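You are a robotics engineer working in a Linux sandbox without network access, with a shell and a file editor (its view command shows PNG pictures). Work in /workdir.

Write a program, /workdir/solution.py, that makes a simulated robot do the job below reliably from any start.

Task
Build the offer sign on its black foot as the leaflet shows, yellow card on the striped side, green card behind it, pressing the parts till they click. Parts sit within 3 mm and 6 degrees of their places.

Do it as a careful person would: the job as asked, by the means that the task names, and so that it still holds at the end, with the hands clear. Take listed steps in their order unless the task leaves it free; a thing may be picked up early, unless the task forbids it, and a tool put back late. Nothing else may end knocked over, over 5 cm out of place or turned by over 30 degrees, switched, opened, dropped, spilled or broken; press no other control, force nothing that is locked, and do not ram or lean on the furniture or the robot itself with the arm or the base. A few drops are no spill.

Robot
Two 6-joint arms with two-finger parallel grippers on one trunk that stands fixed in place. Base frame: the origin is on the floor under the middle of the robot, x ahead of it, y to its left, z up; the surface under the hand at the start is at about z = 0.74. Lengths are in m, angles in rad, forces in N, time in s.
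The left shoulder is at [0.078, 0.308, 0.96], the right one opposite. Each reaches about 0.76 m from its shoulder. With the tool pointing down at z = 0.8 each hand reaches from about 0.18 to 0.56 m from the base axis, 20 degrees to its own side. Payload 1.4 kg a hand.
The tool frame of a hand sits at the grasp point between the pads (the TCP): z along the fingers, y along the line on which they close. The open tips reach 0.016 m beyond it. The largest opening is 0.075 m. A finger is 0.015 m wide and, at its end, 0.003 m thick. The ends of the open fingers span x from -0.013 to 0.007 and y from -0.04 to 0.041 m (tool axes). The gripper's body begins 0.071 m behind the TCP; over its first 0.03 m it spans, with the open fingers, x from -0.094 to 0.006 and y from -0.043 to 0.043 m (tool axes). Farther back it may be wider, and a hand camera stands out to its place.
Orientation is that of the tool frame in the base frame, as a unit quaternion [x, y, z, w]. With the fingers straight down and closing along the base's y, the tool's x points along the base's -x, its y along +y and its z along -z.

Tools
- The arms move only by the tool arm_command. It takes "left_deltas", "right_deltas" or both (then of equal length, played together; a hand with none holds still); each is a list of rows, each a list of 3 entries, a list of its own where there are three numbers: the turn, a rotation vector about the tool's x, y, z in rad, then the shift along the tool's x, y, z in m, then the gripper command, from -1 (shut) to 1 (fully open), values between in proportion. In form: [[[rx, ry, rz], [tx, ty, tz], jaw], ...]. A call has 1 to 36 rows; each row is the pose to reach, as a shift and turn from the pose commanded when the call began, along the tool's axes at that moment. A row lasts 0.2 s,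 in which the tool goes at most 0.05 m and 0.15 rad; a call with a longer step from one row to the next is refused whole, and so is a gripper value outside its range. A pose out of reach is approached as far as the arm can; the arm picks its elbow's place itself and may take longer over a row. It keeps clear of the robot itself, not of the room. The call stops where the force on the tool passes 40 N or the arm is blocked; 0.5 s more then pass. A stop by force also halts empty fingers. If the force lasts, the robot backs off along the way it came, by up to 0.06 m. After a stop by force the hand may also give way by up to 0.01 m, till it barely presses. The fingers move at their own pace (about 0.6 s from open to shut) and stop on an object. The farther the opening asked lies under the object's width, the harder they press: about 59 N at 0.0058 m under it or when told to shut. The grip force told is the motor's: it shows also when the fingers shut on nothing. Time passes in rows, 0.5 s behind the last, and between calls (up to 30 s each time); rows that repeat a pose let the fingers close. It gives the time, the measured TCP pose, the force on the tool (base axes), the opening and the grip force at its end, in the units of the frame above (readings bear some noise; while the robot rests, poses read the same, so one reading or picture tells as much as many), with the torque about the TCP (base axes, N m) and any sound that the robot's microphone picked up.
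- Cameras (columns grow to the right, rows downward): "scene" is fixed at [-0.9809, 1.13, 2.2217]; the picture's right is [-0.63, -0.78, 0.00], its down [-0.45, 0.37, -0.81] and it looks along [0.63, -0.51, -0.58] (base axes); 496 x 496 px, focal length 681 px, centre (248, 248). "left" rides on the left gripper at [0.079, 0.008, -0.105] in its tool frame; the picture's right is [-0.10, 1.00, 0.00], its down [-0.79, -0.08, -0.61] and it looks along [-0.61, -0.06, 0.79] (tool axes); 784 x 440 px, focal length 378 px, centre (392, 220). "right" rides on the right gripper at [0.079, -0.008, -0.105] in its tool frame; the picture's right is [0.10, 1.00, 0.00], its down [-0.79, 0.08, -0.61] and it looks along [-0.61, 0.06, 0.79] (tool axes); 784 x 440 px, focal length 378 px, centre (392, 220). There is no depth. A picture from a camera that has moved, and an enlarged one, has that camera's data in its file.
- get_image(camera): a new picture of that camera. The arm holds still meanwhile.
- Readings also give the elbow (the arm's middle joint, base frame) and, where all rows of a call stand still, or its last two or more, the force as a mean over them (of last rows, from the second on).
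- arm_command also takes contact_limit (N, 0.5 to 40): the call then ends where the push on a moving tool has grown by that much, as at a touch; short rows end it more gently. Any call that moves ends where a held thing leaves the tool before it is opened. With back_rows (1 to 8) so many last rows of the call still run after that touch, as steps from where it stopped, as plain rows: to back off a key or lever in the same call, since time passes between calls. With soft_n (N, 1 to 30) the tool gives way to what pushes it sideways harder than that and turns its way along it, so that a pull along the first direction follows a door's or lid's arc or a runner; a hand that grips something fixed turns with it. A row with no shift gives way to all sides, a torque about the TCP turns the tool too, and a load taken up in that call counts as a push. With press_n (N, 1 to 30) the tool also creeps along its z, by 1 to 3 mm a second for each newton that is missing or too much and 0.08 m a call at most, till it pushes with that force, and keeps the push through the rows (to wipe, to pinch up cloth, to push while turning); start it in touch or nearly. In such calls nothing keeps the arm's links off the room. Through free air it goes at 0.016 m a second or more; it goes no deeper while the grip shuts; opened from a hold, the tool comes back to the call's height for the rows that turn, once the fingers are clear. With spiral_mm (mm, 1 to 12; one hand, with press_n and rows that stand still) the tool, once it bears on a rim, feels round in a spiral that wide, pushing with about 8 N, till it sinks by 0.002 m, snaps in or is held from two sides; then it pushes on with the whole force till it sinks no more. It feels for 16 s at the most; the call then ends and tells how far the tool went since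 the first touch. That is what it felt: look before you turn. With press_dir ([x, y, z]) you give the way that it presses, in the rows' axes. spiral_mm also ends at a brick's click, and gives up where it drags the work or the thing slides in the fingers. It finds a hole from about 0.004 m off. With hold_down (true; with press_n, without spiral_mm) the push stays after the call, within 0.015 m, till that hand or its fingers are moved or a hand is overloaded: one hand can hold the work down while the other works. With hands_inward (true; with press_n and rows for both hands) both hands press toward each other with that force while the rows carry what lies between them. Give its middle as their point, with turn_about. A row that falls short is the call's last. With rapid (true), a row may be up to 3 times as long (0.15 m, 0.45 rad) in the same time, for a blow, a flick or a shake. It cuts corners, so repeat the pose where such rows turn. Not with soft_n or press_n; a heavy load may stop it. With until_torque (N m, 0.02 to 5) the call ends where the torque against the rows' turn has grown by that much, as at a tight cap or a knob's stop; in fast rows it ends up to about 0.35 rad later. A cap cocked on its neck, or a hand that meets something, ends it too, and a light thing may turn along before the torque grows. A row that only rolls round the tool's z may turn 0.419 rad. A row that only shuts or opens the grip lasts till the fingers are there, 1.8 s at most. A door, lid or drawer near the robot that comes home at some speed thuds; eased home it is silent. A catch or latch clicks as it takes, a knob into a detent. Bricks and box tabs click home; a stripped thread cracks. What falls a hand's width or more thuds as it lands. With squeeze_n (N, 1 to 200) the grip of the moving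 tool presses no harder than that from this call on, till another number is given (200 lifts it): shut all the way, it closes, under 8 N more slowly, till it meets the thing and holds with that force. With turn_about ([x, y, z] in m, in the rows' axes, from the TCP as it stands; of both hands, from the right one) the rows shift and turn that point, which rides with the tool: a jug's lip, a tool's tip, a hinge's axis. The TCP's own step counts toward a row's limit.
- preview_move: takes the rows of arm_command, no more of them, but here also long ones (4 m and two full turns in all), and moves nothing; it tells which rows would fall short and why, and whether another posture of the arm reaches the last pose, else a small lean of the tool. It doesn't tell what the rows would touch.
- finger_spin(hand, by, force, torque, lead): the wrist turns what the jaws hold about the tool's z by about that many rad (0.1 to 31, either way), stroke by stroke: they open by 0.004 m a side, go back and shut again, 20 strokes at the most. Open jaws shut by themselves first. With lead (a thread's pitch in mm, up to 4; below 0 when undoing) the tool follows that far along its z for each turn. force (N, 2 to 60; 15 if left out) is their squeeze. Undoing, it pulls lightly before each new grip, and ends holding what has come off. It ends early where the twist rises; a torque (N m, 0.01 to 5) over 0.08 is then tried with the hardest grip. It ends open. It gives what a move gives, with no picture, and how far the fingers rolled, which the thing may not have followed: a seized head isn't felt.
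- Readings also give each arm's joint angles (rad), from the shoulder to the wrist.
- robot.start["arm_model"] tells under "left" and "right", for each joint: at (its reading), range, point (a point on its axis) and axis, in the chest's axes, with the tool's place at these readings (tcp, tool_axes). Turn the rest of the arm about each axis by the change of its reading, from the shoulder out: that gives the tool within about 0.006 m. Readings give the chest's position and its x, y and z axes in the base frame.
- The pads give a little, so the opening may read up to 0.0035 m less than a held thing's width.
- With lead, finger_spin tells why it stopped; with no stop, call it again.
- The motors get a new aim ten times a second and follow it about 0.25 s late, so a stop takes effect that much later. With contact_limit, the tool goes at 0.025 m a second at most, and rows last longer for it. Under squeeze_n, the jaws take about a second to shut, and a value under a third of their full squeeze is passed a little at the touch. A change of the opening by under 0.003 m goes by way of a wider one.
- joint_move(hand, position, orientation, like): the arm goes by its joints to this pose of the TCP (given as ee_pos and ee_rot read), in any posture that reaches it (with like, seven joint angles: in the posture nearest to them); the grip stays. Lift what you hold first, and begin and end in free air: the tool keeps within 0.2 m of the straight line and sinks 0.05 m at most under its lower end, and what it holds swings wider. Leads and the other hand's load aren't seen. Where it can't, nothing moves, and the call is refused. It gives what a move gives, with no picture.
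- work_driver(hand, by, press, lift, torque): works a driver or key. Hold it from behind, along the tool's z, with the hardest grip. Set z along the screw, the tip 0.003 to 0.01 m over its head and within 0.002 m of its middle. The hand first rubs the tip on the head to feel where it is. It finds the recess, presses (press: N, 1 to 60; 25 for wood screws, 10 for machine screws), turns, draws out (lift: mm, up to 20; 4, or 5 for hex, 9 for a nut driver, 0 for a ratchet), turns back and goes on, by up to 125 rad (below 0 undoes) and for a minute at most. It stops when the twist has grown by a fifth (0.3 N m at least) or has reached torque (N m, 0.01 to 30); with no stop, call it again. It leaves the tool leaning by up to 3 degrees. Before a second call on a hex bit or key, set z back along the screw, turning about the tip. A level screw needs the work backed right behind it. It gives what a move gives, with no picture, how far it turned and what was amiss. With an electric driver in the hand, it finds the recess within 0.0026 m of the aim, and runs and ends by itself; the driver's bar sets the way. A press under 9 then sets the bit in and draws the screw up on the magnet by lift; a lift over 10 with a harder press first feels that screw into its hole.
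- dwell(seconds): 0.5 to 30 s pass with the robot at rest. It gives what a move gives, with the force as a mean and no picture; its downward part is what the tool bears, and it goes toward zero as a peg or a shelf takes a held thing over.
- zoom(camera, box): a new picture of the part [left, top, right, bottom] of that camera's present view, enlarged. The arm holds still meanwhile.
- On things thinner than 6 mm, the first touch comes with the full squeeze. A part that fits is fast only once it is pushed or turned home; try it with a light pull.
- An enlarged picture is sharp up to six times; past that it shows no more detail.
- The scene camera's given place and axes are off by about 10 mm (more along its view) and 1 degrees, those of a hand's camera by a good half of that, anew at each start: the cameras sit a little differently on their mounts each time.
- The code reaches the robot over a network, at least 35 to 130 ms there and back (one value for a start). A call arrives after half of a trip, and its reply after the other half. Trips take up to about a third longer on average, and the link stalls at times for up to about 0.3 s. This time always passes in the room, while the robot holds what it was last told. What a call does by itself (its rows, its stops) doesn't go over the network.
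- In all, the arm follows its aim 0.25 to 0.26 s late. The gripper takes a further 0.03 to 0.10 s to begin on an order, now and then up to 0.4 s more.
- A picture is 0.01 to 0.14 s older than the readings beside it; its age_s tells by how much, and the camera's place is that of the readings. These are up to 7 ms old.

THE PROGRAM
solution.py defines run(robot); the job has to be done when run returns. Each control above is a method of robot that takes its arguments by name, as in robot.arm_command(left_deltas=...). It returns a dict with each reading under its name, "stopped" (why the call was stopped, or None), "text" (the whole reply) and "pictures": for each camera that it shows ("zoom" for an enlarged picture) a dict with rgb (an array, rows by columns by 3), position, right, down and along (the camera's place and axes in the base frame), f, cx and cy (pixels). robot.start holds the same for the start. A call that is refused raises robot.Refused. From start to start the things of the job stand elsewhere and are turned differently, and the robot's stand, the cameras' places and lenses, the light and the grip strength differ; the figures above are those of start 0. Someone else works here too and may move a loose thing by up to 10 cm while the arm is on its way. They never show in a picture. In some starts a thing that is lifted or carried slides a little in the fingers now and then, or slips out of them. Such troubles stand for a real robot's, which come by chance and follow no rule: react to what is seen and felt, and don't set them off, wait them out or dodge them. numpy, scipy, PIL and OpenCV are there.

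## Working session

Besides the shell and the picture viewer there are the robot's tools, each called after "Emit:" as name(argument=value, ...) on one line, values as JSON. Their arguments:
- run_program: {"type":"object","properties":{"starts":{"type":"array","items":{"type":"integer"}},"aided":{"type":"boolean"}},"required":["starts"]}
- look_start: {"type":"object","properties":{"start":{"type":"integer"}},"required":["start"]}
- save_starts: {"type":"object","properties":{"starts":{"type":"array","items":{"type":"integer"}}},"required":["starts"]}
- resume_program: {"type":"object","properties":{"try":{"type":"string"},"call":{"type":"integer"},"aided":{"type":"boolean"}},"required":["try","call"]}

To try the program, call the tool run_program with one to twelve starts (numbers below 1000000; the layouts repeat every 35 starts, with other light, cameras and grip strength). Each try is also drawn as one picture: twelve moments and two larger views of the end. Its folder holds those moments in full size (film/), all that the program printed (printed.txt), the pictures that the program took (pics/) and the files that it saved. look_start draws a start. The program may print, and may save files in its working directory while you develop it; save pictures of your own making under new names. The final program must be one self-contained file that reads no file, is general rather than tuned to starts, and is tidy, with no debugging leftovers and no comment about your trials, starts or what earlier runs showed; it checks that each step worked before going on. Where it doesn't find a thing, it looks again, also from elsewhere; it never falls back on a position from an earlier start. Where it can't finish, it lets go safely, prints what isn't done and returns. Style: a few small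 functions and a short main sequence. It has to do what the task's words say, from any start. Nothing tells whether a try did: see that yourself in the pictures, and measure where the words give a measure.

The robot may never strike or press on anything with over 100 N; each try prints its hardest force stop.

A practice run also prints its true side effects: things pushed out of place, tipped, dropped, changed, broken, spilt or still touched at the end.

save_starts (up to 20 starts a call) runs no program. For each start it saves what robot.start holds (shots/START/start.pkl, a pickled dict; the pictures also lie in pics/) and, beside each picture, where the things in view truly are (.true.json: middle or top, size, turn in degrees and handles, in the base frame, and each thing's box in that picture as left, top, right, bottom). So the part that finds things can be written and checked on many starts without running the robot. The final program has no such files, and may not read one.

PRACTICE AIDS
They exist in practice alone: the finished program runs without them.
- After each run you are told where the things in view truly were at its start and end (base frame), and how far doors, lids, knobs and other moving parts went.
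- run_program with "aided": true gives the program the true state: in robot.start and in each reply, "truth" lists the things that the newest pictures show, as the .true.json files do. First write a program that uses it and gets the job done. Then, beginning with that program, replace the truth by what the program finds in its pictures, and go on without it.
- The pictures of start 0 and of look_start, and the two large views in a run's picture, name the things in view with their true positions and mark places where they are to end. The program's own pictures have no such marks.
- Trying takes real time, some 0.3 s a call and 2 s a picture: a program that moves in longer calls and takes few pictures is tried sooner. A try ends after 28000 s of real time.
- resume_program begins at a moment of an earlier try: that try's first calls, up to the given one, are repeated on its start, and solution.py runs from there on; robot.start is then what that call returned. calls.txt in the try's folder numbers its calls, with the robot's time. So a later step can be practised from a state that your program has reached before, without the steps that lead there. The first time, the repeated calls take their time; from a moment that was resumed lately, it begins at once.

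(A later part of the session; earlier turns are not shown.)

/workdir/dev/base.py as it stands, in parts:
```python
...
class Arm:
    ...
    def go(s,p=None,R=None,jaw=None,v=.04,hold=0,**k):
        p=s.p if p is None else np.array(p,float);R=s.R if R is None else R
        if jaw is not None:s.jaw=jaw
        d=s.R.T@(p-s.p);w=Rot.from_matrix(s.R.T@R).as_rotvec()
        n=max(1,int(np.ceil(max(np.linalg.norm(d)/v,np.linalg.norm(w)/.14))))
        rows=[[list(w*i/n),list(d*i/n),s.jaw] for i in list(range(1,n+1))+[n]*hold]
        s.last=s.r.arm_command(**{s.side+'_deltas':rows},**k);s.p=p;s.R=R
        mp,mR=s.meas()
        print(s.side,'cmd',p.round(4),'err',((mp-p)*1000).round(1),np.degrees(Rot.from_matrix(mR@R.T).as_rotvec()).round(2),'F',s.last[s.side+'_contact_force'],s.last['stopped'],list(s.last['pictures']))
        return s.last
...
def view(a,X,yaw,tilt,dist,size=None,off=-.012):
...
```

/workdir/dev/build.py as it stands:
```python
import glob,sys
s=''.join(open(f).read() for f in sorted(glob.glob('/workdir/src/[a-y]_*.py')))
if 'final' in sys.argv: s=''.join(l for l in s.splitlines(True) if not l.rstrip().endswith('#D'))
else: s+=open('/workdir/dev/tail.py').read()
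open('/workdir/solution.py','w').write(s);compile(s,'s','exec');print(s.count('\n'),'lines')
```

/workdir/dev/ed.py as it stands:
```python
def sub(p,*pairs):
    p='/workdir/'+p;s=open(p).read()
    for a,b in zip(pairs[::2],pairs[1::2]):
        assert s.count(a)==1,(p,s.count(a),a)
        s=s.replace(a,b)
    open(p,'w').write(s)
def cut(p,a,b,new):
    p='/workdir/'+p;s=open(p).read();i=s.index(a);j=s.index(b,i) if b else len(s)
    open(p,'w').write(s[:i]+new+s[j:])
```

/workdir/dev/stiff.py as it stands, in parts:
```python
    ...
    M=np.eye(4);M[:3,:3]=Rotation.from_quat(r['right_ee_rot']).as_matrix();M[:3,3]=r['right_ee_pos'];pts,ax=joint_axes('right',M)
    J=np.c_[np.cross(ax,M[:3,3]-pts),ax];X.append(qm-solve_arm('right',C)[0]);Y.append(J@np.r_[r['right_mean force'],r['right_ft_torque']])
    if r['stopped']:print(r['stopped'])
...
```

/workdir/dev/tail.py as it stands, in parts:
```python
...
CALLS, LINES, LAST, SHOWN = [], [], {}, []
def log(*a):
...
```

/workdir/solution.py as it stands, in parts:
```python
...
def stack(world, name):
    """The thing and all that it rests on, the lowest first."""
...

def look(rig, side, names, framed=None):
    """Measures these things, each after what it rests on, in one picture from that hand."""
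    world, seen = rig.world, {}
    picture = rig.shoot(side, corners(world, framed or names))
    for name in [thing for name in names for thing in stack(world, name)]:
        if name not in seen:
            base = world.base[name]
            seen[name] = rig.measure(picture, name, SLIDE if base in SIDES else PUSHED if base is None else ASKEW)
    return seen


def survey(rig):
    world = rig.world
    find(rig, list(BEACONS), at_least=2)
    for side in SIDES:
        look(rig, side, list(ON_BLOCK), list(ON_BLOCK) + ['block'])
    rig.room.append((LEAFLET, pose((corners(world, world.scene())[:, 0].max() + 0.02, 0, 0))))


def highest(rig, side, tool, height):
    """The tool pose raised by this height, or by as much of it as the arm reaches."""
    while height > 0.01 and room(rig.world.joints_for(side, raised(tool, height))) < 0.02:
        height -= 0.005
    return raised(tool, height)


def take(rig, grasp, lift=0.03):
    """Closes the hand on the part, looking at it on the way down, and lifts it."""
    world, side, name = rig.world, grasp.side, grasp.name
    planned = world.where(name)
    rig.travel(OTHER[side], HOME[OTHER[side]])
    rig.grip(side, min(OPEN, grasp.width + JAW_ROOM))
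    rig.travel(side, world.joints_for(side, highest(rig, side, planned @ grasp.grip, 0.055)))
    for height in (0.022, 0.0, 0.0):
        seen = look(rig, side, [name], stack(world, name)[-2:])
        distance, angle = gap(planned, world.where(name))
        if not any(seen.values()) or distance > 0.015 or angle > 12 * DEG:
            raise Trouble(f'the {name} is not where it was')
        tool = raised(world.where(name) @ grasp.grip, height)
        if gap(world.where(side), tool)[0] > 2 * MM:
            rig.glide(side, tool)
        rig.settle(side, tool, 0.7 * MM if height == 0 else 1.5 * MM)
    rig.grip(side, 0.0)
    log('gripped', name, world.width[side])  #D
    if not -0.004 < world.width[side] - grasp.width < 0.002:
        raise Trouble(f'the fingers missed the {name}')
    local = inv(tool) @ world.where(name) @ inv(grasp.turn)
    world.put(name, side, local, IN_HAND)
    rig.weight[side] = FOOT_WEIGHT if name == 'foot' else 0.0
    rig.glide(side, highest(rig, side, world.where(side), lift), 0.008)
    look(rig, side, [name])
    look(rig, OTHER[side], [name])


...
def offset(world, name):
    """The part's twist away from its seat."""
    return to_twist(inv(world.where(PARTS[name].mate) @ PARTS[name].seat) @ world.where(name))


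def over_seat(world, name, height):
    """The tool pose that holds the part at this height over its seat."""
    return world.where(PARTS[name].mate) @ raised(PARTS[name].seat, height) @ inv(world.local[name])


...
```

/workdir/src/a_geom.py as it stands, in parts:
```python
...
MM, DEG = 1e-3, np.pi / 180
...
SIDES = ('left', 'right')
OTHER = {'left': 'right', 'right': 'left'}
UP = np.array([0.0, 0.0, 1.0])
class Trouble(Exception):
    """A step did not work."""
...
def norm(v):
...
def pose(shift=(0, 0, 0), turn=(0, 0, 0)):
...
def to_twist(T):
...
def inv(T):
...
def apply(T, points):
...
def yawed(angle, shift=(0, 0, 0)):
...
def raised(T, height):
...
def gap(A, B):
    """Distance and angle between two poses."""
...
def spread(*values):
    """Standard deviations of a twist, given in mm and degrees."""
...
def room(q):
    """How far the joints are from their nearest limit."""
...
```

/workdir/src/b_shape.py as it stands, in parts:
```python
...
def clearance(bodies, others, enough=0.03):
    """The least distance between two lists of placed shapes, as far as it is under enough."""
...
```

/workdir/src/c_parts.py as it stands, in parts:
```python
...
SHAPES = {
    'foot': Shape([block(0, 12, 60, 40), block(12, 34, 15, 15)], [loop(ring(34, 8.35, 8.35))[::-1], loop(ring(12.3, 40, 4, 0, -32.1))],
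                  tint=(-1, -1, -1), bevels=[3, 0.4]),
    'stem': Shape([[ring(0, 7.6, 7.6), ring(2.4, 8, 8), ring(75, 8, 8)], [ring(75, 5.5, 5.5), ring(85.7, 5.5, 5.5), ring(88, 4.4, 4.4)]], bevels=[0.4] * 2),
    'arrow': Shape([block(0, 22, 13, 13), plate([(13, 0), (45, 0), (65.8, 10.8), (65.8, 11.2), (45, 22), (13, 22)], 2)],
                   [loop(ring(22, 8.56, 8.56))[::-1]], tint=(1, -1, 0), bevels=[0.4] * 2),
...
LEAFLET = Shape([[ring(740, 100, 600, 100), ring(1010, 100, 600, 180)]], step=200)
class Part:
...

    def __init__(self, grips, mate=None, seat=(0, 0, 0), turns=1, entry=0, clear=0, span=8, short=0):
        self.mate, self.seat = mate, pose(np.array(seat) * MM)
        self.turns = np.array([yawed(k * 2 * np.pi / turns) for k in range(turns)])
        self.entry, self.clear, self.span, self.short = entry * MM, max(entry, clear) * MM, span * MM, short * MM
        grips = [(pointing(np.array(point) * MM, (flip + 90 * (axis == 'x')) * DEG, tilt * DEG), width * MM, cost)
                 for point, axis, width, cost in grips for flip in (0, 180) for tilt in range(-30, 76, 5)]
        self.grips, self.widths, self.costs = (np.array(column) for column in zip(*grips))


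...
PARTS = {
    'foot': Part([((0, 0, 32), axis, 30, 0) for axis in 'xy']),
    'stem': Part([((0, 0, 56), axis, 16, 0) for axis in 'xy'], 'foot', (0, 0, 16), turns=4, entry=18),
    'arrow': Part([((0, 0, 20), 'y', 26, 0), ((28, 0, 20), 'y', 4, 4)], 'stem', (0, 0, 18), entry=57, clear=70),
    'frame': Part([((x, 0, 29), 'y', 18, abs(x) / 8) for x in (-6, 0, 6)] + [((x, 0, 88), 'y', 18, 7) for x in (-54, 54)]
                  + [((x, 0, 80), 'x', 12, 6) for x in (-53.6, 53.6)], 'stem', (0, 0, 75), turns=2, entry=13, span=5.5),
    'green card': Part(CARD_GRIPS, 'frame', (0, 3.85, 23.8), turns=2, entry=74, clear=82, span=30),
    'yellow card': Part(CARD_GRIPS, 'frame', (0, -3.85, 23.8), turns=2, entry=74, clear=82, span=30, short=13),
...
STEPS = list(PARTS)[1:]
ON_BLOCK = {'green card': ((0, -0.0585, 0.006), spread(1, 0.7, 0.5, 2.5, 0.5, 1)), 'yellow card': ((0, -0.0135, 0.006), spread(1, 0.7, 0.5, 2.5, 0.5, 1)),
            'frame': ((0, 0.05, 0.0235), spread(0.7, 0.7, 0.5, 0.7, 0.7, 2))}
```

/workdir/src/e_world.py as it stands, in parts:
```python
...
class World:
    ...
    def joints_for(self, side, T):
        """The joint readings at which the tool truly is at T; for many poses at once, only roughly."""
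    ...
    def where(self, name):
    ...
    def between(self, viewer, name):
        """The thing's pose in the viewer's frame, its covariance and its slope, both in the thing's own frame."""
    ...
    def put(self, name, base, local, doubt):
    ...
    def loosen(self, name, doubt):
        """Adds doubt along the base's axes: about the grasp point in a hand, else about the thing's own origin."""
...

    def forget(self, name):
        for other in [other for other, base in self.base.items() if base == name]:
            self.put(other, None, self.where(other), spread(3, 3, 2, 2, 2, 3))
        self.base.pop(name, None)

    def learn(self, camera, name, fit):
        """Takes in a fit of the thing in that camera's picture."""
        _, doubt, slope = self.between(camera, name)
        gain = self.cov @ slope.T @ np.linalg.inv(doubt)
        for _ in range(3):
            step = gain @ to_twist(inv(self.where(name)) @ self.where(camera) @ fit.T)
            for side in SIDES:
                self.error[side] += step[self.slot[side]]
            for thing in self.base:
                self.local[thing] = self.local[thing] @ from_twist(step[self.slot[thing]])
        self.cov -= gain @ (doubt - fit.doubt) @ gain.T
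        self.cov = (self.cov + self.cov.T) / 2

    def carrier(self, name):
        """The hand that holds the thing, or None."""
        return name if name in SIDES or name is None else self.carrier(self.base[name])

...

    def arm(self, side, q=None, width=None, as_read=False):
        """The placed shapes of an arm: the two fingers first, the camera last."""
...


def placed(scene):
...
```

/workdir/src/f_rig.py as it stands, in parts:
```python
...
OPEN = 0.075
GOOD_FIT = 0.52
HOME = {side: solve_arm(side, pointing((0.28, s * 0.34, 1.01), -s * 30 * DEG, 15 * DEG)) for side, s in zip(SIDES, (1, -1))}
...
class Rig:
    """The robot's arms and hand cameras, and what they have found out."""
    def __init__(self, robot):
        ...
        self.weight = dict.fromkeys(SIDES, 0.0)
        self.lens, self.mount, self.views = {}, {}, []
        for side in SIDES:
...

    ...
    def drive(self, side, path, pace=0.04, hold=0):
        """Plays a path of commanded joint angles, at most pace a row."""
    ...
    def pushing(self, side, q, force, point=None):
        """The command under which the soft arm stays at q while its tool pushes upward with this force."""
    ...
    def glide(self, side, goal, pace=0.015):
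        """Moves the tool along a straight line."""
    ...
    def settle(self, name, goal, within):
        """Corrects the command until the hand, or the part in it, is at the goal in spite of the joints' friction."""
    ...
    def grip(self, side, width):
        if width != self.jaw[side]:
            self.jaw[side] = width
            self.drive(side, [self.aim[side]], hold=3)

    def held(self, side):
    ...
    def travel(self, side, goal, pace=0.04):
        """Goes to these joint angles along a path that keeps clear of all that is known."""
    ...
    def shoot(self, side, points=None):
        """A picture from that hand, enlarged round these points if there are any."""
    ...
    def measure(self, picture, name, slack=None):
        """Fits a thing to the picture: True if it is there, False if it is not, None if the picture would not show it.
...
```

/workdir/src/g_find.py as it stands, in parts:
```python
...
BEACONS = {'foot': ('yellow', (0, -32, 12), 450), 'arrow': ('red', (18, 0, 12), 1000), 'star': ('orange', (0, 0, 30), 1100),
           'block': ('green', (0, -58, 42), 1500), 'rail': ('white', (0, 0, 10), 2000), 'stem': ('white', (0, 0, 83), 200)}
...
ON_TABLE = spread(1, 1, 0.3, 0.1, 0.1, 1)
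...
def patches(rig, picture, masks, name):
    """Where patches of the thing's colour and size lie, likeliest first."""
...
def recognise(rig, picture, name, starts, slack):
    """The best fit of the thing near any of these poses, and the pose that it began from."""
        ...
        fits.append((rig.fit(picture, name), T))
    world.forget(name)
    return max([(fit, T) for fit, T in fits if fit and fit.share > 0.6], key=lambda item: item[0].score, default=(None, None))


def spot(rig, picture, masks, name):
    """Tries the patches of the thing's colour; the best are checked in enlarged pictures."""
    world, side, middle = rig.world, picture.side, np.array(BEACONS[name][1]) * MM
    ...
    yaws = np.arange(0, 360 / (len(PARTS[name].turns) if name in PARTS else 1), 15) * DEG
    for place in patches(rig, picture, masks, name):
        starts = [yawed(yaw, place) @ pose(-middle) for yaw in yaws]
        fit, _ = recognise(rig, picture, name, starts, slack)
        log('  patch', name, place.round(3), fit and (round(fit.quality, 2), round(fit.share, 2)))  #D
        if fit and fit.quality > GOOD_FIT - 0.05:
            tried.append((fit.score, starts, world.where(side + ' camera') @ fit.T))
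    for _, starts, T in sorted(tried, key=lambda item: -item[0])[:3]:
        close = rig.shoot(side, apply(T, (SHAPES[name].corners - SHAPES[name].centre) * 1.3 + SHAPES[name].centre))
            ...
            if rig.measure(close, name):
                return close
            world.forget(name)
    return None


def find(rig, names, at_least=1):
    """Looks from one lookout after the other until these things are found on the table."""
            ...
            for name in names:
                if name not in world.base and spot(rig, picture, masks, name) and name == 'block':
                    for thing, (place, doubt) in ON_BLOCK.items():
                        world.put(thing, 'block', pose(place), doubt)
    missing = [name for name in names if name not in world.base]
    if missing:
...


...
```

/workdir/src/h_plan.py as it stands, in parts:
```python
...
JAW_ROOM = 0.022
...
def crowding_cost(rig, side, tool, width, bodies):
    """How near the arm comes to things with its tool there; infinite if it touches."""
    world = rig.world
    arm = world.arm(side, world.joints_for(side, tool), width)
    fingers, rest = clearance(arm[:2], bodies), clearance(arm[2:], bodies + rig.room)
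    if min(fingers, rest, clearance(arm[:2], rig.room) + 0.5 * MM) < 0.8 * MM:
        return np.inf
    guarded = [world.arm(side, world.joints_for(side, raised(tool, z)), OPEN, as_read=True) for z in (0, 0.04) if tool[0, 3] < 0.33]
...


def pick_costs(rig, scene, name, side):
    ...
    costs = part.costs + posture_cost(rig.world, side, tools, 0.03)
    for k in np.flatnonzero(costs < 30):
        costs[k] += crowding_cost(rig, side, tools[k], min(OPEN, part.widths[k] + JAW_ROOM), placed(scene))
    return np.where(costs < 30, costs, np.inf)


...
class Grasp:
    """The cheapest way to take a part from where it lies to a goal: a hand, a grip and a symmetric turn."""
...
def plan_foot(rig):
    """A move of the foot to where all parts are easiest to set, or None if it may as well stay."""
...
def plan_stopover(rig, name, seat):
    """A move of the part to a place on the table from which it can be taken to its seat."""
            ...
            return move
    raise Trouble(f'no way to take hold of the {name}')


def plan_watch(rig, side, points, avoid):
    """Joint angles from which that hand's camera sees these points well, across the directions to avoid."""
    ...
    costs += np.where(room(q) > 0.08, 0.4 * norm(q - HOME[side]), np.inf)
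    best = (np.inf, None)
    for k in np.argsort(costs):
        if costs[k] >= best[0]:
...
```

```bash
cd /workdir; cat > src/i_job.py <<'E'
# ---------------------------------------------------------------- looking

IN_HAND = spread(1.5, 0.3, 1.5, 0.5, 2, 0.5)
SLIDE = spread(6, 0.5, 6, 1, 10, 1)
PUSHED = spread(15, 15, 0.3, 0.1, 0.1, 10)
SEATED = spread(0.5, 0.5, 1, 0.8, 0.8, 1.5)
ASKEW = spread(1.5, 1.5, 5, 3, 3, 4)
FOOT_WEIGHT = 8.5


def corners(world, names, margin=0.008):
    points = np.vstack([apply(world.where(name), SHAPES[name].corners) for name in names])
    return np.vstack([points + margin * UP, points - margin * UP])


def look(rig, side, names, framed=None):
    """Measures these things, each after what it rests on, in one picture from that hand."""
    world, seen = rig.world, {}
    picture = rig.shoot(side, corners(world, framed or names))
    for name in [thing for name in names for thing in world.stack(name)]:
        if name not in seen:
            base = world.base[name]
            seen[name] = rig.measure(picture, name, SLIDE if base in SIDES else PUSHED if base is None else ASKEW)
    return seen


def survey(rig):
    world = rig.world
    find(rig, list(BEACONS), at_least=2)
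    for side in SIDES:
        look(rig, side, list(ON_BLOCK), list(ON_BLOCK) + ['block'])
    rig.room.append((LEAFLET, pose((corners(world, world.scene())[:, 0].max() + 0.02, 0, 0))))


# ---------------------------------------------------------------- taking and moving

def highest(rig, side, tool, height):
    """The tool pose raised by this height, or by as much of it as the arm reaches."""
    while height > 0.01 and room(rig.world.joints_for(side, raised(tool, height))) < 0.02:
        height -= 0.005
    return raised(tool, height)


def rise(rig, side, height, pace=0.015):
    rig.glide(side, highest(rig, side, rig.world.where(side), height), pace)


def close_on(rig, grasp):
    """Closes the hand on the part, looking at it on the way down."""
    world, side, name = rig.world, grasp.side, grasp.name
    planned = world.where(name)
    rig.travel(OTHER[side], HOME[OTHER[side]])
    rig.grip(side, min(OPEN, grasp.width + JAW_ROOM))
    rig.travel(side, world.joints_for(side, highest(rig, side, planned @ grasp.grip, 0.055)))
    for height in (0.022, 0.0, 0.0):
        seen = look(rig, side, [name], world.stack(name)[-2:])
        distance, angle = gap(planned, world.where(name))
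        if not any(seen.values()) or distance > 0.015 or angle > 12 * DEG:
            raise Trouble(f'the {name} is not where it was')
        tool = raised(world.where(name) @ grasp.grip, height)
        if gap(world.where(side), tool)[0] > 4 * MM:
            rig.glide(side, tool, 0.008)
        rig.settle(side, tool, 2 * MM if height else 0.8 * MM)
    rig.tried.append(grasp)
    rig.grip(side, 0.0)
    log('gripped', name, world.width[side])  #D
    if not -0.004 < world.width[side] - grasp.width < 0.002:
        raise Trouble(f'the fingers missed the {name}')
    world.put(name, side, inv(tool) @ world.where(name) @ inv(grasp.turn), IN_HAND)


def take(rig, grasp, lift=0.03):
    close_on(rig, grasp)
    rig.weight[grasp.side] = FOOT_WEIGHT if grasp.name == 'foot' else 0.0
    rise(rig, grasp.side, lift, 0.008)
    for side in (grasp.side, OTHER[grasp.side]):
        look(rig, side, [grasp.name])


def let_go(rig, name, base, local, doubt):
    world, side = rig.world, rig.world.carrier(name)
    rig.weight[side] = 0.0
    rig.drive(side, [world.joints[side]], hold=1)
    rig.grip(side, min(OPEN, world.width[side] + 0.016))
    world.put(name, base, local, doubt)
    rise(rig, side, 0.045, 0.01)


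def put_down(rig, name, goal):
    """Sets the held part on the table."""
    world, side = rig.world, rig.world.carrier(name)
    rig.travel(side, world.joints_for(side, raised(goal, 0.02) @ inv(world.local[name])), 0.02)
    look(rig, side, [name])
    tool = goal @ inv(world.local[name])
    rig.glide(side, raised(tool, 0.004), 0.008)
    rig.settle(side, raised(tool, 0.004), 1.5 * MM)
    rig.glide(side, raised(tool, -0.004), 0.002)
    let_go(rig, name, None, goal, 3 * ON_TABLE)
    if not look(rig, side, [name])[name]:
        raise Trouble(f'the {name} does not stand where it was put')


def shift(rig, move):
    take(rig, move, 0.02)
    put_down(rig, move.name, move.goal)


# ---------------------------------------------------------------- setting a part

def seat_of(world, name, height=0.0):
    return world.where(PARTS[name].mate) @ raised(PARTS[name].seat, height)


def offset(world, name):
    """The part's twist away from its seat."""
    return to_twist(inv(seat_of(world, name)) @ world.where(name))


def over_seat(world, name, height):
    """The tool pose that holds the part at this height over its seat."""
    return seat_of(world, name, height) @ inv(world.local[name])


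def watch(rig, name):
    """Both cameras measure the part and its mate."""
    mate = PARTS[name].mate
    seen = [look(rig, side, [mate, name]) for side in SIDES]
    log('  off', name, (offset(rig.world, name) / spread(1, 1, 1, 1, 1, 1)).round(2),  #D
        (np.sqrt(np.diag(rig.world.between(PARTS[name].mate, name)[1])) / spread(1, 1, 1, 1, 1, 1)).round(2))  #D
    for thing in (mate, name):
        if not any(view[thing] for view in seen):
            raise Trouble(f'the {thing} is not seen where it should be')


def bring(rig, name):
    """Holds the part over its place, and posts the other hand's camera to watch."""
    world, part, side = rig.world, PARTS[name], rig.world.carrier(name)
    rig.travel(side, world.joints_for(side, over_seat(world, name, part.clear + 0.014)), 0.03)
    points = np.vstack([apply(world.where(thing), SHAPES[thing].dots[::3]) for thing in (name, part.mate)])
    points = points[abs(points[:, 2] - world.where(name)[2, 3] + 0.007) < 0.04]
    rig.grip(OTHER[side], OPEN)
    rig.travel(OTHER[side], plan_watch(rig, OTHER[side], points, [world.where(side + ' camera')[:3, 3] - points.mean(0)]))
    world.loosen(name, 0.5 * IN_HAND)
    watch(rig, name)
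    rig.glide(side, over_seat(world, name, part.clear + 0.008), 0.005)
    rig.settle(name, seat_of(world, name, part.clear + 0.008), 1 * MM)


def sink(rig, name, height, trim, pace=0.002, sway=0.0):
    """Aims the held part at this height over its seat, or circles there; gives the height that it gets to."""
    world, side = rig.world, rig.world.carrier(name)
    tool, turns = over_seat(world, name, height), np.linspace(0, 1, 36 if sway else 1)
    circling = sway * np.sin(np.pi * turns)[:, None] * np.c_[np.cos(8 * np.pi * turns), np.sin(8 * np.pi * turns), 0 * turns]
    rig.drive(side, [rig.joints_for(side, pose(shift) @ tool) + trim for shift in circling], pace, hold=1)
    log('  sink', round(height / MM, 1), round(sway / MM, 1), (offset(world, name) / spread(1, 1, 1, 1, 1, 1)).round(2), np.round(LAST[side + '_contact_force'], 1))  #D
    return offset(world, name)[2]


def enter(rig, name):
    """Lines the part up by sight and lowers it; where it lands on the rim, it feels round for the opening."""
    world, part, side = rig.world, PARTS[name], rig.world.carrier(name)
    sways = [2 * MM, 2.5 * MM, 3 * MM, 2 * MM, 3.5 * MM]
    for _ in range(12):
        if abs(offset(world, name)[2] - part.entry - 0.003) > 0.003:
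            rig.glide(side, over_seat(world, name, part.entry + 0.003), 0.003)
        rig.settle(name, seat_of(world, name, part.entry + 0.003), 0.5 * MM)
        watch(rig, name)
        off = offset(world, name)
        if norm(off[:2]) + part.span * abs(off[5]) > 1.2 * MM or norm(off[3:5]) > 1 * DEG:
            continue
        trim = 0.4 * (rig.aim[side] - world.joints[side])
        for pace, sway in ((0.4 * MM, 0.0), (0.004, sways.pop(0))):
            if sink(rig, name, part.entry - 0.007, trim, pace, sway) < part.entry - 0.0028:
                return trim
        if not sways:
            break
        rig.glide(side, over_seat(world, name, part.entry + 0.004), 0.003)
        world.loosen(name, 0.3 * IN_HAND)
    raise Trouble(f'the {name} would not go in')


def slide_down(rig, name, trim):
    part = PARTS[name]
    for height in np.linspace(part.entry - 0.007, part.short, int((part.entry - part.short) / 0.009) + 1)[1:]:
        if all(sink(rig, name, height, trim, 0.003, sway) > height + 0.006 for sway in (0.0, 2 * MM, 3 * MM)):
            raise Trouble(f'the {name} jams')


def press(rig, name):
    """Pushes the held part straight down, harder and harder, till it clicks."""
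    world, side, clicks = rig.world, rig.world.carrier(name), rig.clicks
    q = rig.joints_for(side, over_seat(world, name, 0.0))
    for force in PARTS[name].forces:
        rig.drive(side, [rig.pushing(side, q, -force, world.where(name)[:3, 3])], 0.004, hold=2)
        log('  press', force, (offset(world, name) / spread(1, 1, 1, 1, 1, 1)).round(2), LAST[side + '_mean force'], rig.clicks)  #D
        if rig.clicks > clicks:
            break
    rig.drive(side, [q], 0.01)


def set_in(rig, name):
    world, part = rig.world, PARTS[name]
    bring(rig, name)
    trim = enter(rig, name)
    clicks = rig.clicks
    slide_down(rig, name, trim)
    if rig.clicks == clicks and not part.short:
        press(rig, name)
    watch(rig, name)  #D
    let_go(rig, name, part.mate, part.seat, SEATED)
    watch(rig, name)
    log('SET', name, rig.clicks - clicks)  #D


# ---------------------------------------------------------------- the job

def fetch(rig, name):
    """Takes the part in a grip with which it can be set, if need be after standing it somewhere else."""
    world, lift = rig.world, PARTS[name].clear + 0.015
    grasp = Grasp(rig, world.scene(), name, seat_of(world, name), lift)
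    if grasp.cost == np.inf:
        shift(rig, plan_stopover(rig, name, seat_of(world, name)))
        grasp = Grasp(rig, world.scene(), name, seat_of(world, name), lift)
    if grasp.cost == np.inf:
        raise Trouble(f'no way to take hold of the {name}')
    log('STEP', name, round(grasp.cost, 1), grasp.side, grasp.grip[:3, 3], round(np.arctan2(-grasp.grip[2, 0], -grasp.grip[2, 2]) / DEG))  #D
    take(rig, grasp)


def back_off(rig):
    """Draws both hands up and away; a hand that holds a part keeps it."""
    world = rig.world
    for side in SIDES:
        name = rig.held(side)
        if name and world.width[side] < rig.tried[-1].width - 0.004 + 0.003 * ('card' in name or name == 'star'):
            world.forget(name)
            name, rig.weight[side] = None, 0.0
        if not name and not rig.jaw[side]:
            rig.grip(side, min(OPEN, world.width[side] + 0.016))
        if clearance(world.arm(side), placed(world.scene(name))) < 0.02 or name in STEPS:
            inserted = name in STEPS and norm(offset(world, name)[:2]) < 0.01
            rise(rig, side, max(0.02, PARTS[name].clear + 0.02 - offset(world, name)[2]) if inserted else 0.045, 0.006)


def persist(rig, step, name):
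    """Does a step; after a mishap it backs off, finds the things anew and tries again."""
    world = rig.world
    for left in range(5, -1, -1):
        try:
            return step(rig, name)
        except Trouble as trouble:
            log('TROUBLE', name, trouble)  #D
            if not left:
                raise
        back_off(rig)
        roots = {world.stack(thing)[0] for thing in (name, 'foot')}
        find(rig, [root for root in BEACONS if root in roots and not world.carrier(root)])


def place_foot(rig, name):
    if rig.world.carrier(name):
        put_down(rig, name, rig.tried[-1].goal)
    elif move := plan_foot(rig):
        shift(rig, move)


def add_part(rig, name):
    if not rig.world.carrier(name):
        fetch(rig, name)
    set_in(rig, name)


def run(robot):
    rig = Rig(robot)
    survey(rig)
    persist(rig, place_foot, 'foot')
    for name in STEPS:
        persist(rig, add_part, name)
    for side in SIDES:
        rig.travel(side, HOME[side])
E
cat > /tmp/e.py <<'E'
from ed import *
cut('src/e_world.py',"    def forget(self","    def learn(",'''    def forget(self, name):
        self.base.pop(name, None)

''')
cut('src/e_world.py',"    def carrier(self","    def arm(",'''    def stack(self, name):
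        """The thing and all that it rests on, the lowest first."""
        return self.stack(self.base.get(name)) + [name] if name in SHAPES else []

    def carrier(self, name):
        """The hand that holds the thing, or None."""
        return self.base.get(self.stack(name)[0]) if name in SHAPES else name

    def scene(self, *without):
        return {name: self.where(name) for name in SHAPES if self.stack(name)[0] in self.base and name not in without}

''')
sub('src/f_rig.py',"self.lens, self.mount, self.views = {}, {}, []","self.lens, self.mount, self.views, self.tried = {}, {}, [], []",
"            self.jaw[side] = width\n","            self.jaw[side] = width\n")
sub('src/c_parts.py',"span=8, short=0):","span=8, short=0, forces=(4, 8, 12, 16, 20)):","self.mate, self.seat = mate, pose(np.array(seat) * MM)","self.mate, self.seat, self.forces = mate, pose(np.array(seat) * MM), forces",
"clear=82, span=30),","clear=82, span=30, forces=(4, 8, 12)),")
sub('src/h_plan.py',"""    for k in np.flatnonzero(costs < 30):
""","""    for grasp in rig.tried:
        if (grasp.name, grasp.side) == (name, side):
            costs += 1.5 * (np.sum(part.grips[:, :3, :3] * grasp.grip[:3, :3], (1, 2)) > 2.96)
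    for k in np.flatnonzero(costs < 30):
""","    best = (np.inf, None)\n    for k in np.argsort(costs):","    best = (np.inf, HOME[side])\n    for k in np.argsort(costs):")
sub('src/g_find.py',"""    for place in patches(rig, picture, masks, name):
        starts = [yawed(yaw, place) @ pose(-middle) for yaw in yaws]
        fit, _ = recognise(rig, picture, name, starts, slack)
        log('  patch', name, place.round(3), fit and (round(fit.quality, 2), round(fit.share, 2)))  #D
        if fit and fit.quality > GOOD_FIT - 0.05:
            tried.append((fit.score, starts, world.where(side + ' camera') @ fit.T))
""","""    groups = [[yawed(yaw, place) @ pose(-middle) for yaw in yaws] for place in patches(rig, picture, masks, name)]
    if last is not None:
        steps = np.arange(-2, 3)
        groups.append([pose((0.045 * x, 0.045 * y, 0)) @ last @ yawed(15 * DEG * turn) for x, y, turn in itertools.product(steps, steps, steps)])
    for starts in groups:
        fit, T = recognise(rig, picture, name, starts, slack)
        log('  patch', name, starts[0][:3, 3].round(3), fit and (round(fit.quality, 2), round(fit.share, 2)))  #D
        if fit and fit.quality > GOOD_FIT - 0.05:
            tried.append((fit.score, [start for start in starts if gap(start, T)[0] < 0.08], world.where(side + ' camera') @ fit.T))
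""","def spot(rig, picture, masks, name):\n    \"\"\"Tries the patches of the thing's colour;","def spot(rig, picture, masks, name, last):\n    \"\"\"Tries the patches of the thing's colour, and round its last pose;",
"""    world = rig.world
    for name in names:
        world.forget(name)
""","""    world = rig.world
    last = world.where('block') if 'block' in world.base else None
    for name in names:
        world.forget(name)
""","""                if name not in world.base and spot(rig, picture, masks, name) and name == 'block':
                    for thing, (place, doubt) in ON_BLOCK.items():
                        world.put(thing, 'block', pose(place), doubt)
""","""                if name not in world.base:
                    spot(rig, picture, masks, name, last if name == 'block' else None)
""","                return close\n            world.forget(name)\n    return None\n","                return\n            world.forget(name)\n")
sub('src/i_job.py',"""    find(rig, list(BEACONS), at_least=2)
""","""    for name, (place, doubt) in ON_BLOCK.items():
        world.put(name, 'block', pose(place), doubt)
    find(rig, list(BEACONS), at_least=2)
""")
E
PYTHONPATH=dev python3 /tmp/e.py; python3 dev/build.py; NEW=1 python3 dev/replay.py runs/021_start4 16; grep -c . /tmp/replay.txt; tail -3 /tmp/replay.txt
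```

```text
1446 lines
70
[16]   foot to [0.415 0.015] -150 17.2 29.3
[16] STEP stem 0.9 left [0.    0.    0.056] 25
[16]   path right 0 159 0.0
```

Emit:
run_program(starts=[4,0])

```text
start 4: the program ran to its end; ended at 229 s after 130 calls; force stops 0; side effects: sg arrow is still touched; picture: runs/022_start4/film.png
truly, at the start (base frame, m): sign foot middle [0.411, 0.039, 0.757], turned 87.0 degrees; pointer arrow middle [0.247, 0.187, 0.751], turned -45.0 degrees; green offer card middle [0.333, 0.227, 0.782], turned -90.0 degrees; yellow offer card middle [0.378, 0.227, 0.782], turned -90.0 degrees; sign stem middle [0.351, -0.082, 0.784], turned -122.0 degrees; card frame middle [0.442, 0.227, 0.817], turned -90.0 degrees; top rail middle [0.361, -0.177, 0.75], turned 124.0 degrees; sale star middle [0.301, 0.082, 0.771], turned -52.0 degrees; parts block middle [0.392, 0.227, 0.758], turned -90.0 degrees; offer sign leaflet middle [0.597, 0.057, 0.873], turned -93.0 degrees; number two block middle [0.51, -0.294, 0.756], turned -85.0 degrees; number nine block middle [0.51, -0.357, 0.756], turned -94.0 degrees
truly, at the end (base frame, m): sign foot middle [0.411, 0.039, 0.757], turned 87.0 degrees; pointer arrow middle [0.414, 0.062, 0.871], turned 87.0 degrees; green offer card middle [0.333, 0.227, 0.782], turned -90.0 degrees; yellow offer card middle [0.378, 0.227, 0.782], turned -90.0 degrees; sign stem middle [0.411, 0.039, 0.8], turned -93.0 degrees; card frame middle [0.442, 0.227, 0.817], turned -90.0 degrees; top rail middle [0.361, -0.177, 0.75], turned 124.0 degrees; sale star middle [0.301, 0.082, 0.771], turned -52.0 degrees; offer sign leaflet middle [0.597, 0.057, 0.873], turned -93.0 degrees; parts block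 middle [0.392, 0.227, 0.758], turned -90.0 degrees; number two block middle [0.51, -0.294, 0.756], turned -85.0 degrees; number three block middle [0.582, -0.294, 0.756], turned -91.0 degrees; number nine block middle [0.51, -0.357, 0.756], turned -94.0 degrees; number eight block middle [0.654, -0.294, 0.756], turned -91.0 degrees; number six block middle [0.582, -0.357, 0.756], turned -94.0 degrees
CRASH f.local[name]
                                          ~~~~~~~~~~^^^^^^^^^^^^^^^^^
  File "solution.py", line 595, in where
    return np.eye(4) if name is None else self.where(self.base[name]) @ self.local[name]
                                                     ~~~~~~~~~^^^^^^
KeyError: 'foot'

start 0: the program ran to its end; ended at 545 s after 364 calls; force stops 0; side effects: none; picture: runs/022_start0/film.png
truly, at the start (base frame, m): sign foot middle [0.512, -0.103, 0.757], turned -85.0 degrees; pointer arrow middle [0.318, -0.083, 0.751], turned -31.0 degrees; green offer card middle [0.465, 0.056, 0.782], turned -94.0 degrees; yellow offer card middle [0.51, 0.053, 0.782], turned -94.0 degrees; sign stem middle [0.348, -0.148, 0.784], turned -128.0 degrees; card frame middle [0.573, 0.049, 0.817], turned -94.0 degrees; top rail middle [0.415, -0.098, 0.75], turned 74.0 degrees; sale star middle [0.378, 0.002, 0.771], turned -163.0 degrees; parts block middle [0.523, 0.052, 0.758], turned -94.0 degrees; number two block middle [0.56, -0.444, 0.756], turned -85.0 degrees; number three block middle [0.632, -0.444, 0.756], turned -91.0 degrees; number nine block middle [0.56, -0.507, 0.756], turned -94.0 degrees
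truly, at the end (base frame, m): sign foot middle [0.32, 0.067, 0.757], turned -121.0 degrees; pointer arrow middle [0.306, 0.044, 0.785], turned -121.0 degrees; green offer card middle [0.323, 0.064, 0.892], turned -121.0 degrees; yellow offer card middle [0.317, 0.069, 0.892], turned -121.0 degrees; sign stem middle [0.32, 0.067, 0.8], turned -120.0 degrees; card frame middle [0.32, 0.067, 0.884], turned -121.0 degrees; top rail middle [0.32, 0.067, 0.94], turned 59.0 degrees; sale star middle [0.32, 0.067, 0.973], turned -121.0 degrees; number two block middle [0.56, -0.444, 0.756], turned -85.0 degrees; number nine block middle [0.56, -0.507, 0.756], turned -94.0 degrees; number seven block middle [0.56, -0.57, 0.756], turned -99.0 degrees; number three block middle [0.632, -0.444, 0.756], turned -91.0 degrees
```

```bash
cd /workdir; for d in $(ls -d runs/* | tail -2); do echo $d; grep -v "settle\|fit \|path" $d/log.txt | sed -n '/STEP stem/,$p' | cut -c1-75 | sed 's/  */ /g'; done
```

```text
runs/022_start0
[41] STEP stem 0.8 right [0. 0. 0.056] 25
[52] gripped stem 0.0153
[59] off stem [ 1.36 -1.66 31.55 -0.08 -1.06 0.59] [0.51 0.26 0.5 0.27 
[67] off stem [-0.55 -0.82 21.09 -0.05 -0.33 0.25] [0.41 0.2 0.4 0.23 
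[68] sink 11.0 0.0 [ 0.18 -0.14 12.62 0.05 -0.21 0.16] [-0.2 0. 0.4]
[69] sink 5.5 0.0 [-0.09 -0.35 6.9 0.04 0.06 0.06] [0.1 0.2 0.9]
[70] sink 0.0 0.0 [-0.2 -0.37 1.37 0.01 -0.03 0.16] [0.5 0.4 0.4]
[71] TEXT None ['heard: snap']
[71] press 4 [ 0.12 -0.42 -0.39 -0.15 0.19 0.09] [0.19, 1.13, 4.75] 1
[74] off stem [-0.24 0.12 0.37 -0.03 -0.01 0.09] [0.4 0.18 0.34 0.2 
[79] off stem [ 0.1 0.09 0.17 0.11 -0.12 0.28] [0.41 0.24 0.45 0.25 
[79] SET stem 1
[79] STEP arrow 3.1 left [0. 0. 0.02] 5
[89] gripped arrow 0.025
[97] off arrow [-1.25 -1. 89.24 0.52 0.35 0.58] [0.31 0.29 0.27 0.39
[105] off arrow [-1.98 0.22 61.02 0.07 -0.14 0.04] [0.24 0.21 0.27 0.3
[108] off arrow [-1.84 0.13 60.35 -0.03 -0.16 0.17] [0.22 0.19 0.25 0.3
[111] off arrow [-1.62 0.28 60.33 0.02 -0.19 0.39] [0.21 0.18 0.24 0.2
[117] off arrow [-0.17 -0.46 59.4 -0.17 -0.33 0.02] [0.21 0.17 0.24 0.2
[118] sink 50.0 0.0 [ 1.04 0.27 51.47 0.28 -0.25 -0.02] [ 0.2 -0.7 -0.3
[119] sink 41.7 0.0 [ 1.57 0.61 43.86 0.39 -0.31 0.08] [-0.2 -0.7 0.7
[120] sink 33.3 0.0 [ 1.77 0.84 35.94 0.39 -0.31 0.08] [ 0.1 -0.6 -0.4
[121] sink 25.0 0.0 [ 1.73 1.05 27.73 0.39 -0.31 0.08] [0.3 0.2 0.9]
[122] sink 16.7 0.0 [ 1.55 0.95 18.62 0.39 -0.31 0.08] [-0.9 0.1 0. 
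[123] sink 8.3 0.0 [ 1.52 0.91 10.9 0.3 -0.25 0.08] [0.7 0.1 0.2]
[124] sink 0.0 0.0 [ 1.57 0.86 2.32 0.4 -0.31 0.08] [ 0. -0.2 1. ]
[125] press 4 [ 1.27 0.54 -0.75 0.14 -0.3 0.06] [0.84, -0.76, 5.37] 1
[126] press 8 [ 1.21 0.27 -0.94 0.15 -0.29 -0.09] [1.0, -1.18, 8.2] 1
[127] press 12 [ 1.27 -0.11 -1.31 -0.11 -0.29 0.05] [0.03, -0.47, 11.65]
[128] press 16 [ 1.21 -0.29 -1.54 0.15 -0.29 -0.09] [0.37, -1.62, 14.67]
[129] press 20 [ 0.87 -0.67 -1.91 -0.15 -0.13 -0.11] [-0.04, -0.62, 18.76
[132] off arrow [-0.33 -0.18 -0.06 0.23 -0.1 -0.19] [0.22 0.16 0.21 0.2
[137] off arrow [-0.2 -0.12 -0.06 -0.1 -0.04 0.05] [0.21 0.21 0.25 0.4
[137] SET arrow 0
[137] STEP frame 6.9 left [-0.054 0. 0.08 ] 30
[148] gripped frame 0.0111
[155] off frame [-5.36 -2.04 26.66 -0.79 0.4 0.37] [0.24 0.24 0.24 0.2
[166] off frame [-0.84 0.36 17.02 0.14 0.04 -0.11] [0.21 0.21 0.22 0.1
[167] sink 6.0 0.0 [ 0.57 -0.09 7.31 0.11 -0.12 -0.01] [0.3 0.3 0.3]
[168] sink 0.0 0.0 [ 0.67 0.23 0.96 0.09 -0.12 -0.01] [0.8 0.9 0.1]
[169] TEXT None ['heard: snap']
[169] press 4 [-1.17 0.03 -0.72 0.1 0.21 0.09] [0.72, -0.33, 4.65] 2
[172] off frame [-0. 0.07 0.36 0.31 -0.13 -0.09] [0.19 0.19 0.26 0.1
[177] off frame [-0.01 0.03 0.48 0.29 -0.21 -0.2 ] [0.26 0.21 0.29 0.1
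[177] SET frame 1
[177] STEP green card 1.3 right [0. 0. 0.078] 30
[190] gripped green card 0.0012
[198] shifted green card
[198] off green card [ 0.81 -3.37 94.76 -1.73 -0.39 1.13] [2.52 0.65 1.6
[204] shifted frame
[204] off green card [-7.58 -1.22 72.97 0.62 -1.36 -0.32] [3.31 0.75 1.6
[212] off green card [ 1.73 1.96 80.93 -0.04 1.93 0.66] [0.4 0.5 0.3
[218] off green card [-0.5 -0.11 76.83 -0.11 -0.16 -0.11] [0.32 0.4 0.2
[219] sink 67.0 0.0 [-0.31 -0.52 67.46 -0.1 -0.32 -0.09] [1.1 1.6 1.8]
[220] sink 58.6 0.0 [-0.28 -0.57 58.02 -0.12 -0.19 0.02] [0.3 0.4 1.3]
[221] sink 50.2 0.0 [-0.29 -0.55 49.92 -0.14 -0.28 0.18] [0.5 1.5 0.8]
[222] sink 41.9 0.0 [-0.43 -0.59 43.38 -0.03 -0.09 0.16] [0.1 0.2 0.7]
[223] sink 33.5 0.0 [-0.25 -0.5 35.37 -0.06 0.08 0.23] [1.6 1.7 1.1]
[224] sink 25.1 0.0 [-0.68 -0.49 27.46 -0. 0.18 0.22] [0.5 0.2 1.3]
[225] sink 16.8 0.0 [-0.68 -0.67 20.16 -0.05 0.33 0.24] [-0.1 0.6 0.8
[226] sink 8.4 0.0 [-0.84 -0.57 12.95 0.02 0.45 0.29] [1. 0.1 2. ]
[227] sink 0.0 0.0 [-0.82 -0.53 5.06 0.05 0.43 0.38] [0.2 0.3 1. ]
[228] press 4 [ 0.9 -1.4 -0.26 -0.21 -0.06 0.53] [0.47, 0.32, 4.73] 2
[229] press 8 [ 1.55 -2.29 -0.93 -0.34 -0.12 0.66] [-0.02, -0.2, 6.86] 2
[230] press 12 [ 2.36 -2.43 -1.77 -0.55 -0.53 0.75] [0.13, -0.52, 10.21]
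[233] shifted green card
[233] off green card [12.59 0.24 -0.94 0.51 -6.39 1.11] [3.02 0.57 1.5
[238] off green card [ 0.26 0.59 0.64 -0.02 0.11 0.08] [0.31 0.19 0.2
[238] SET green card 0
[238] STEP yellow card 4.1 right [0. 0. 0.078] 50
[250] gripped yellow card 0.0006
[257] off yellow card [ 0.35 -1.08 94.14 -0.43 -0.45 -0.02] [0.36 0.27 0.
[265] off yellow card [-1.3 0.14 76.16 0.08 0.24 -0.05] [0.28 0.24 0.
[269] off yellow card [-0.8 -0.03 76.56 0.08 0.16 -0.03] [0.26 0.24 0.
[270] sink 67.0 0.0 [ 0.55 -0.27 68.81 0.01 0.12 0.16] [0.2 0. 0.5]
[271] sink 58.0 0.0 [ 0.71 0.17 59.13 0.1 0.05 0.11] [0.6 0.6 0.1]
[272] sink 49.0 0.0 [ 0.78 -0.37 50.89 0.15 0.13 0.09] [0.7 1. 0.3]
[273] sink 40.0 0.0 [ 0.64 -0.04 44.1 0.11 0.15 0. ] [-0.6 0.1 -1. 
[274] sink 31.0 0.0 [ 0.21 -0.19 34.01 0.11 0.15 0. ] [-0.6 -0.4 1. 
[275] sink 22.0 0.0 [-0.1 0.54 25.45 0.11 0.15 0. ] [-0.3 0.3 2.6
[276] sink 13.0 0.0 [-0.21 0.01 15.97 0.11 0.15 0. ] [ 0.5 -0.1 1.3
[278] off yellow card [-0.63 -0.29 16.35 0.05 0.14 0.19] [0.29 0.18 0.
[283] off yellow card [-0.12 -0.18 0.56 -0.25 0.08 -0.18] [0.31 0.23 0.
[283] SET yellow card 0
[283] STEP rail 0.9 right [0. 0. 0.018] 25
[295] gripped rail 0.0168
[302] off rail [ 0.76 -1.6 20.07 -0.02 -0.39 0.25] [0.38 0.25 0.33 0.34
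[311] off rail [ 0.1 -0.48 8.29 0.14 -0.16 0.02] [0.27 0.2 0.27 0.28
[312] sink 0.2 0.0 [-0.14 -0.36 1.43 0.2 0.35 -0.07] [0.8 0. 0.8]
[313] TEXT None ['heard: snap']
[313] press 4 [ 0.3 -0.44 -0.13 0.31 0.04 0. ] [0.43, 0.68, 4.58] 3
[316] off rail [-0.34 0.41 0.6 0.37 -0.08 -0.04] [0.34 0.19 0.31 0.24
[321] off rail [ 0.07 -0.07 0.6 0.39 0.05 0.04] [0.2 0.2 0.21 0.34
[321] SET rail 1
[321] STEP star 2.8 right [0. 0. 0.038] 20
[332] gripped star 0.003
[339] off star [-2.06 -0.54 25.21 -0.09 -0.01 -0.41] [0.29 0.23 0.27 0.35
[347] off star [-0.67 -1.26 11.6 -0.24 -0.07 0.18] [0.29 0.17 0.26 0.3 
[352] off star [-0.76 -0.93 11.75 -0.27 -0.01 -0.01] [0.31 0.15 0.28 0.26
[353] sink 1.8 0.0 [-0.2 -0.24 1.24 -0.13 -0.08 -0.03] [0.8 0.8 0.9]
[354] TEXT None ['heard: snap']
[354] press 4 [ 0.33 -1.11 -0.31 -0.22 -0.03 -0.02] [1.09, 1.13, 5.24] 4
[357] off star [-0.24 -0.1 0.12 -0.12 0.06 0.13] [0.28 0.13 0.26 0.24
[362] off star [-0.06 -0.11 0.45 -0.29 0.03 0.21] [0.18 0.16 0.17 0.25
[362] SET star 1
[364] cpu 93
runs/022_start4
[16] STEP stem 0.9 left [0. 0. 0.056] 25
[27] gripped stem 0.0153
[34] off stem [ 1.07 1.86 27.65 0.06 -0.37 -0.32] [0.25 0.26 0.27 0.35 
[40] off stem [-0.12 0.01 22.52 -0.13 0.19 -0.14] [0.21 0.21 0.23 0.26 
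[41] sink 11.0 0.0 [-0.17 0.48 11.19 -0.01 0.12 -0.18] [-0.3 0.2 0. ]
[42] sink 5.5 0.0 [-0.44 0.72 6.17 -0. -0.02 -0.27] [ 1. -0.4 0.5]
[43] sink 0.0 0.0 [-0.72 0.75 1.29 0.01 -0.02 -0.27] [0.2 0.6 1.5]
[44] TEXT None ['heard: snap']
[44] press 4 [ 0.11 0.38 0.08 0.01 -0. -0.15] [-0.14, -0.2, 3.38] 1
[47] off stem [-0.26 -0.07 0.57 -0.17 0.15 -0.1 ] [0.19 0.22 0.25 0.24 
[52] off stem [-0.11 0.05 0.13 0.09 -0.04 0.03] [0.26 0.25 0.23 0.26 
[52] SET stem 1
[52] STEP arrow 8.4 left [0. 0. 0.02] -10
[65] gripped arrow 0.0251
[72] off arrow [-1.94 0.15 86. -0.11 -0.2 -0.14] [0.29 0.36 0.27 0.39
[82] off arrow [-0.33 0.1 59.72 0.18 0.09 0.07] [0.23 0.26 0.27 0.35
[83] sink 50.0 0.0 [-0.75 -0.03 57.26 -0.3 0.36 -0.11] [-0.1 -0.3 2.9]
[85] sink 50.0 2.0 [-1.17 -0.27 57.34 -0.55 0.61 -0.17] [ 1.3 -0.2 2.6]
[93] off arrow [ 0.46 -0.34 59.09 0.07 -0.23 0.16] [0.22 0.25 0.27 0.34
[94] sink 50.0 0.0 [ 0.38 -0.51 56.88 -0.25 -0.09 0.02] [-0.3 0.8 2.4]
[96] sink 50.0 2.5 [-0.66 -0.54 56.87 -0.33 0.52 -0.07] [-1.3 1.1 3.1]
[102] off arrow [-0.09 -0.77 60.26 0. 0.01 0.2 ] [0.22 0.25 0.25 0.3
[103] sink 50.0 0.0 [-0.25 -2.12 57.08 -0.43 0.28 0.15] [0.2 0.5 2.9]
[105] sink 50.0 3.0 [-1.22 -2.32 57.19 -0.84 0.54 0.19] [-0.6 1.5 1.7
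[114] off arrow [-0.29 0.42 58.9 0.22 -0.04 0.08] [0.22 0.27 0.27 0.3
[115] sink 50.0 0.0 [-0.68 -0.97 57. -0.48 0.31 -0.02] [ 1.2 -0.2 2.1
[117] sink 50.0 2.0 [-1.17 -0.98 57.03 -0.47 0.48 -0.02] [ 0. -0.2 2.3
[124] off arrow [-0.59 0.56 59.06 0.12 0.11 0.03] [0.21 0.27 0.27 0.3
[125] sink 50.0 0.0 [-0.67 -0.42 57.02 -0.3 0.31 -0.02] [0.2 0.6 4.2]
[127] sink 50.0 3.5 [-2.11 -1.13 57.29 -0.46 0.65 -0.1 ] [0. 0.7 2.7]
[127] TROUBLE arrow the arrow would not go in
[130] Traceback (most recent call last):
 File "solution.py", line 1440, in run
 real_run(Tap(robot))
 ~~~~~~~~^^^^^^^^^^^^
 File "solution.py", line 1410, in run
 persist(rig, add_part, name)
 ~~~~~~~^^^^^^^^^^^^^^^^^^^^^
 File "solution.py", line 1389, in persist
 find(rig, [root for root in BEACONS if root in roots and not world.carr
 ~~~~^^^^^^^^^^^^^^^^^^^^^^^^^^^^^^^^^^^^^^^^^^^^^^^^^^^^^^^^^^^^^^^^^^^
 File "solution.py", line 907, in find
 ~~~~~~~^^^^^^^^^^^^^^^
 File "solution.py", line 785, in fit
 T, doubt, _ = self.world.between(picture.side + ' camera', name)
 ~~~~~~~~~~~~~~~~~~^^^^^^^^^^^^^^^^^^^^^^^^^^^^^^^^
 File "solution.py", line 612, in between
 T = self.where(name)
 File "solution.py", line 595, in where
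 return np.eye(4) if name is None else self.where(self.base[name]) @ sel
 ~~~~~~~~~~^^^^^^^^^^^^^^^^^
 File "solution.py", line 595, in where
 return np.eye(4) if name is None else self.where(self.base[name]) @ sel
 ~~~~~~~~~^^^^^^
KeyError: 'foot'

[130] cpu 45
```

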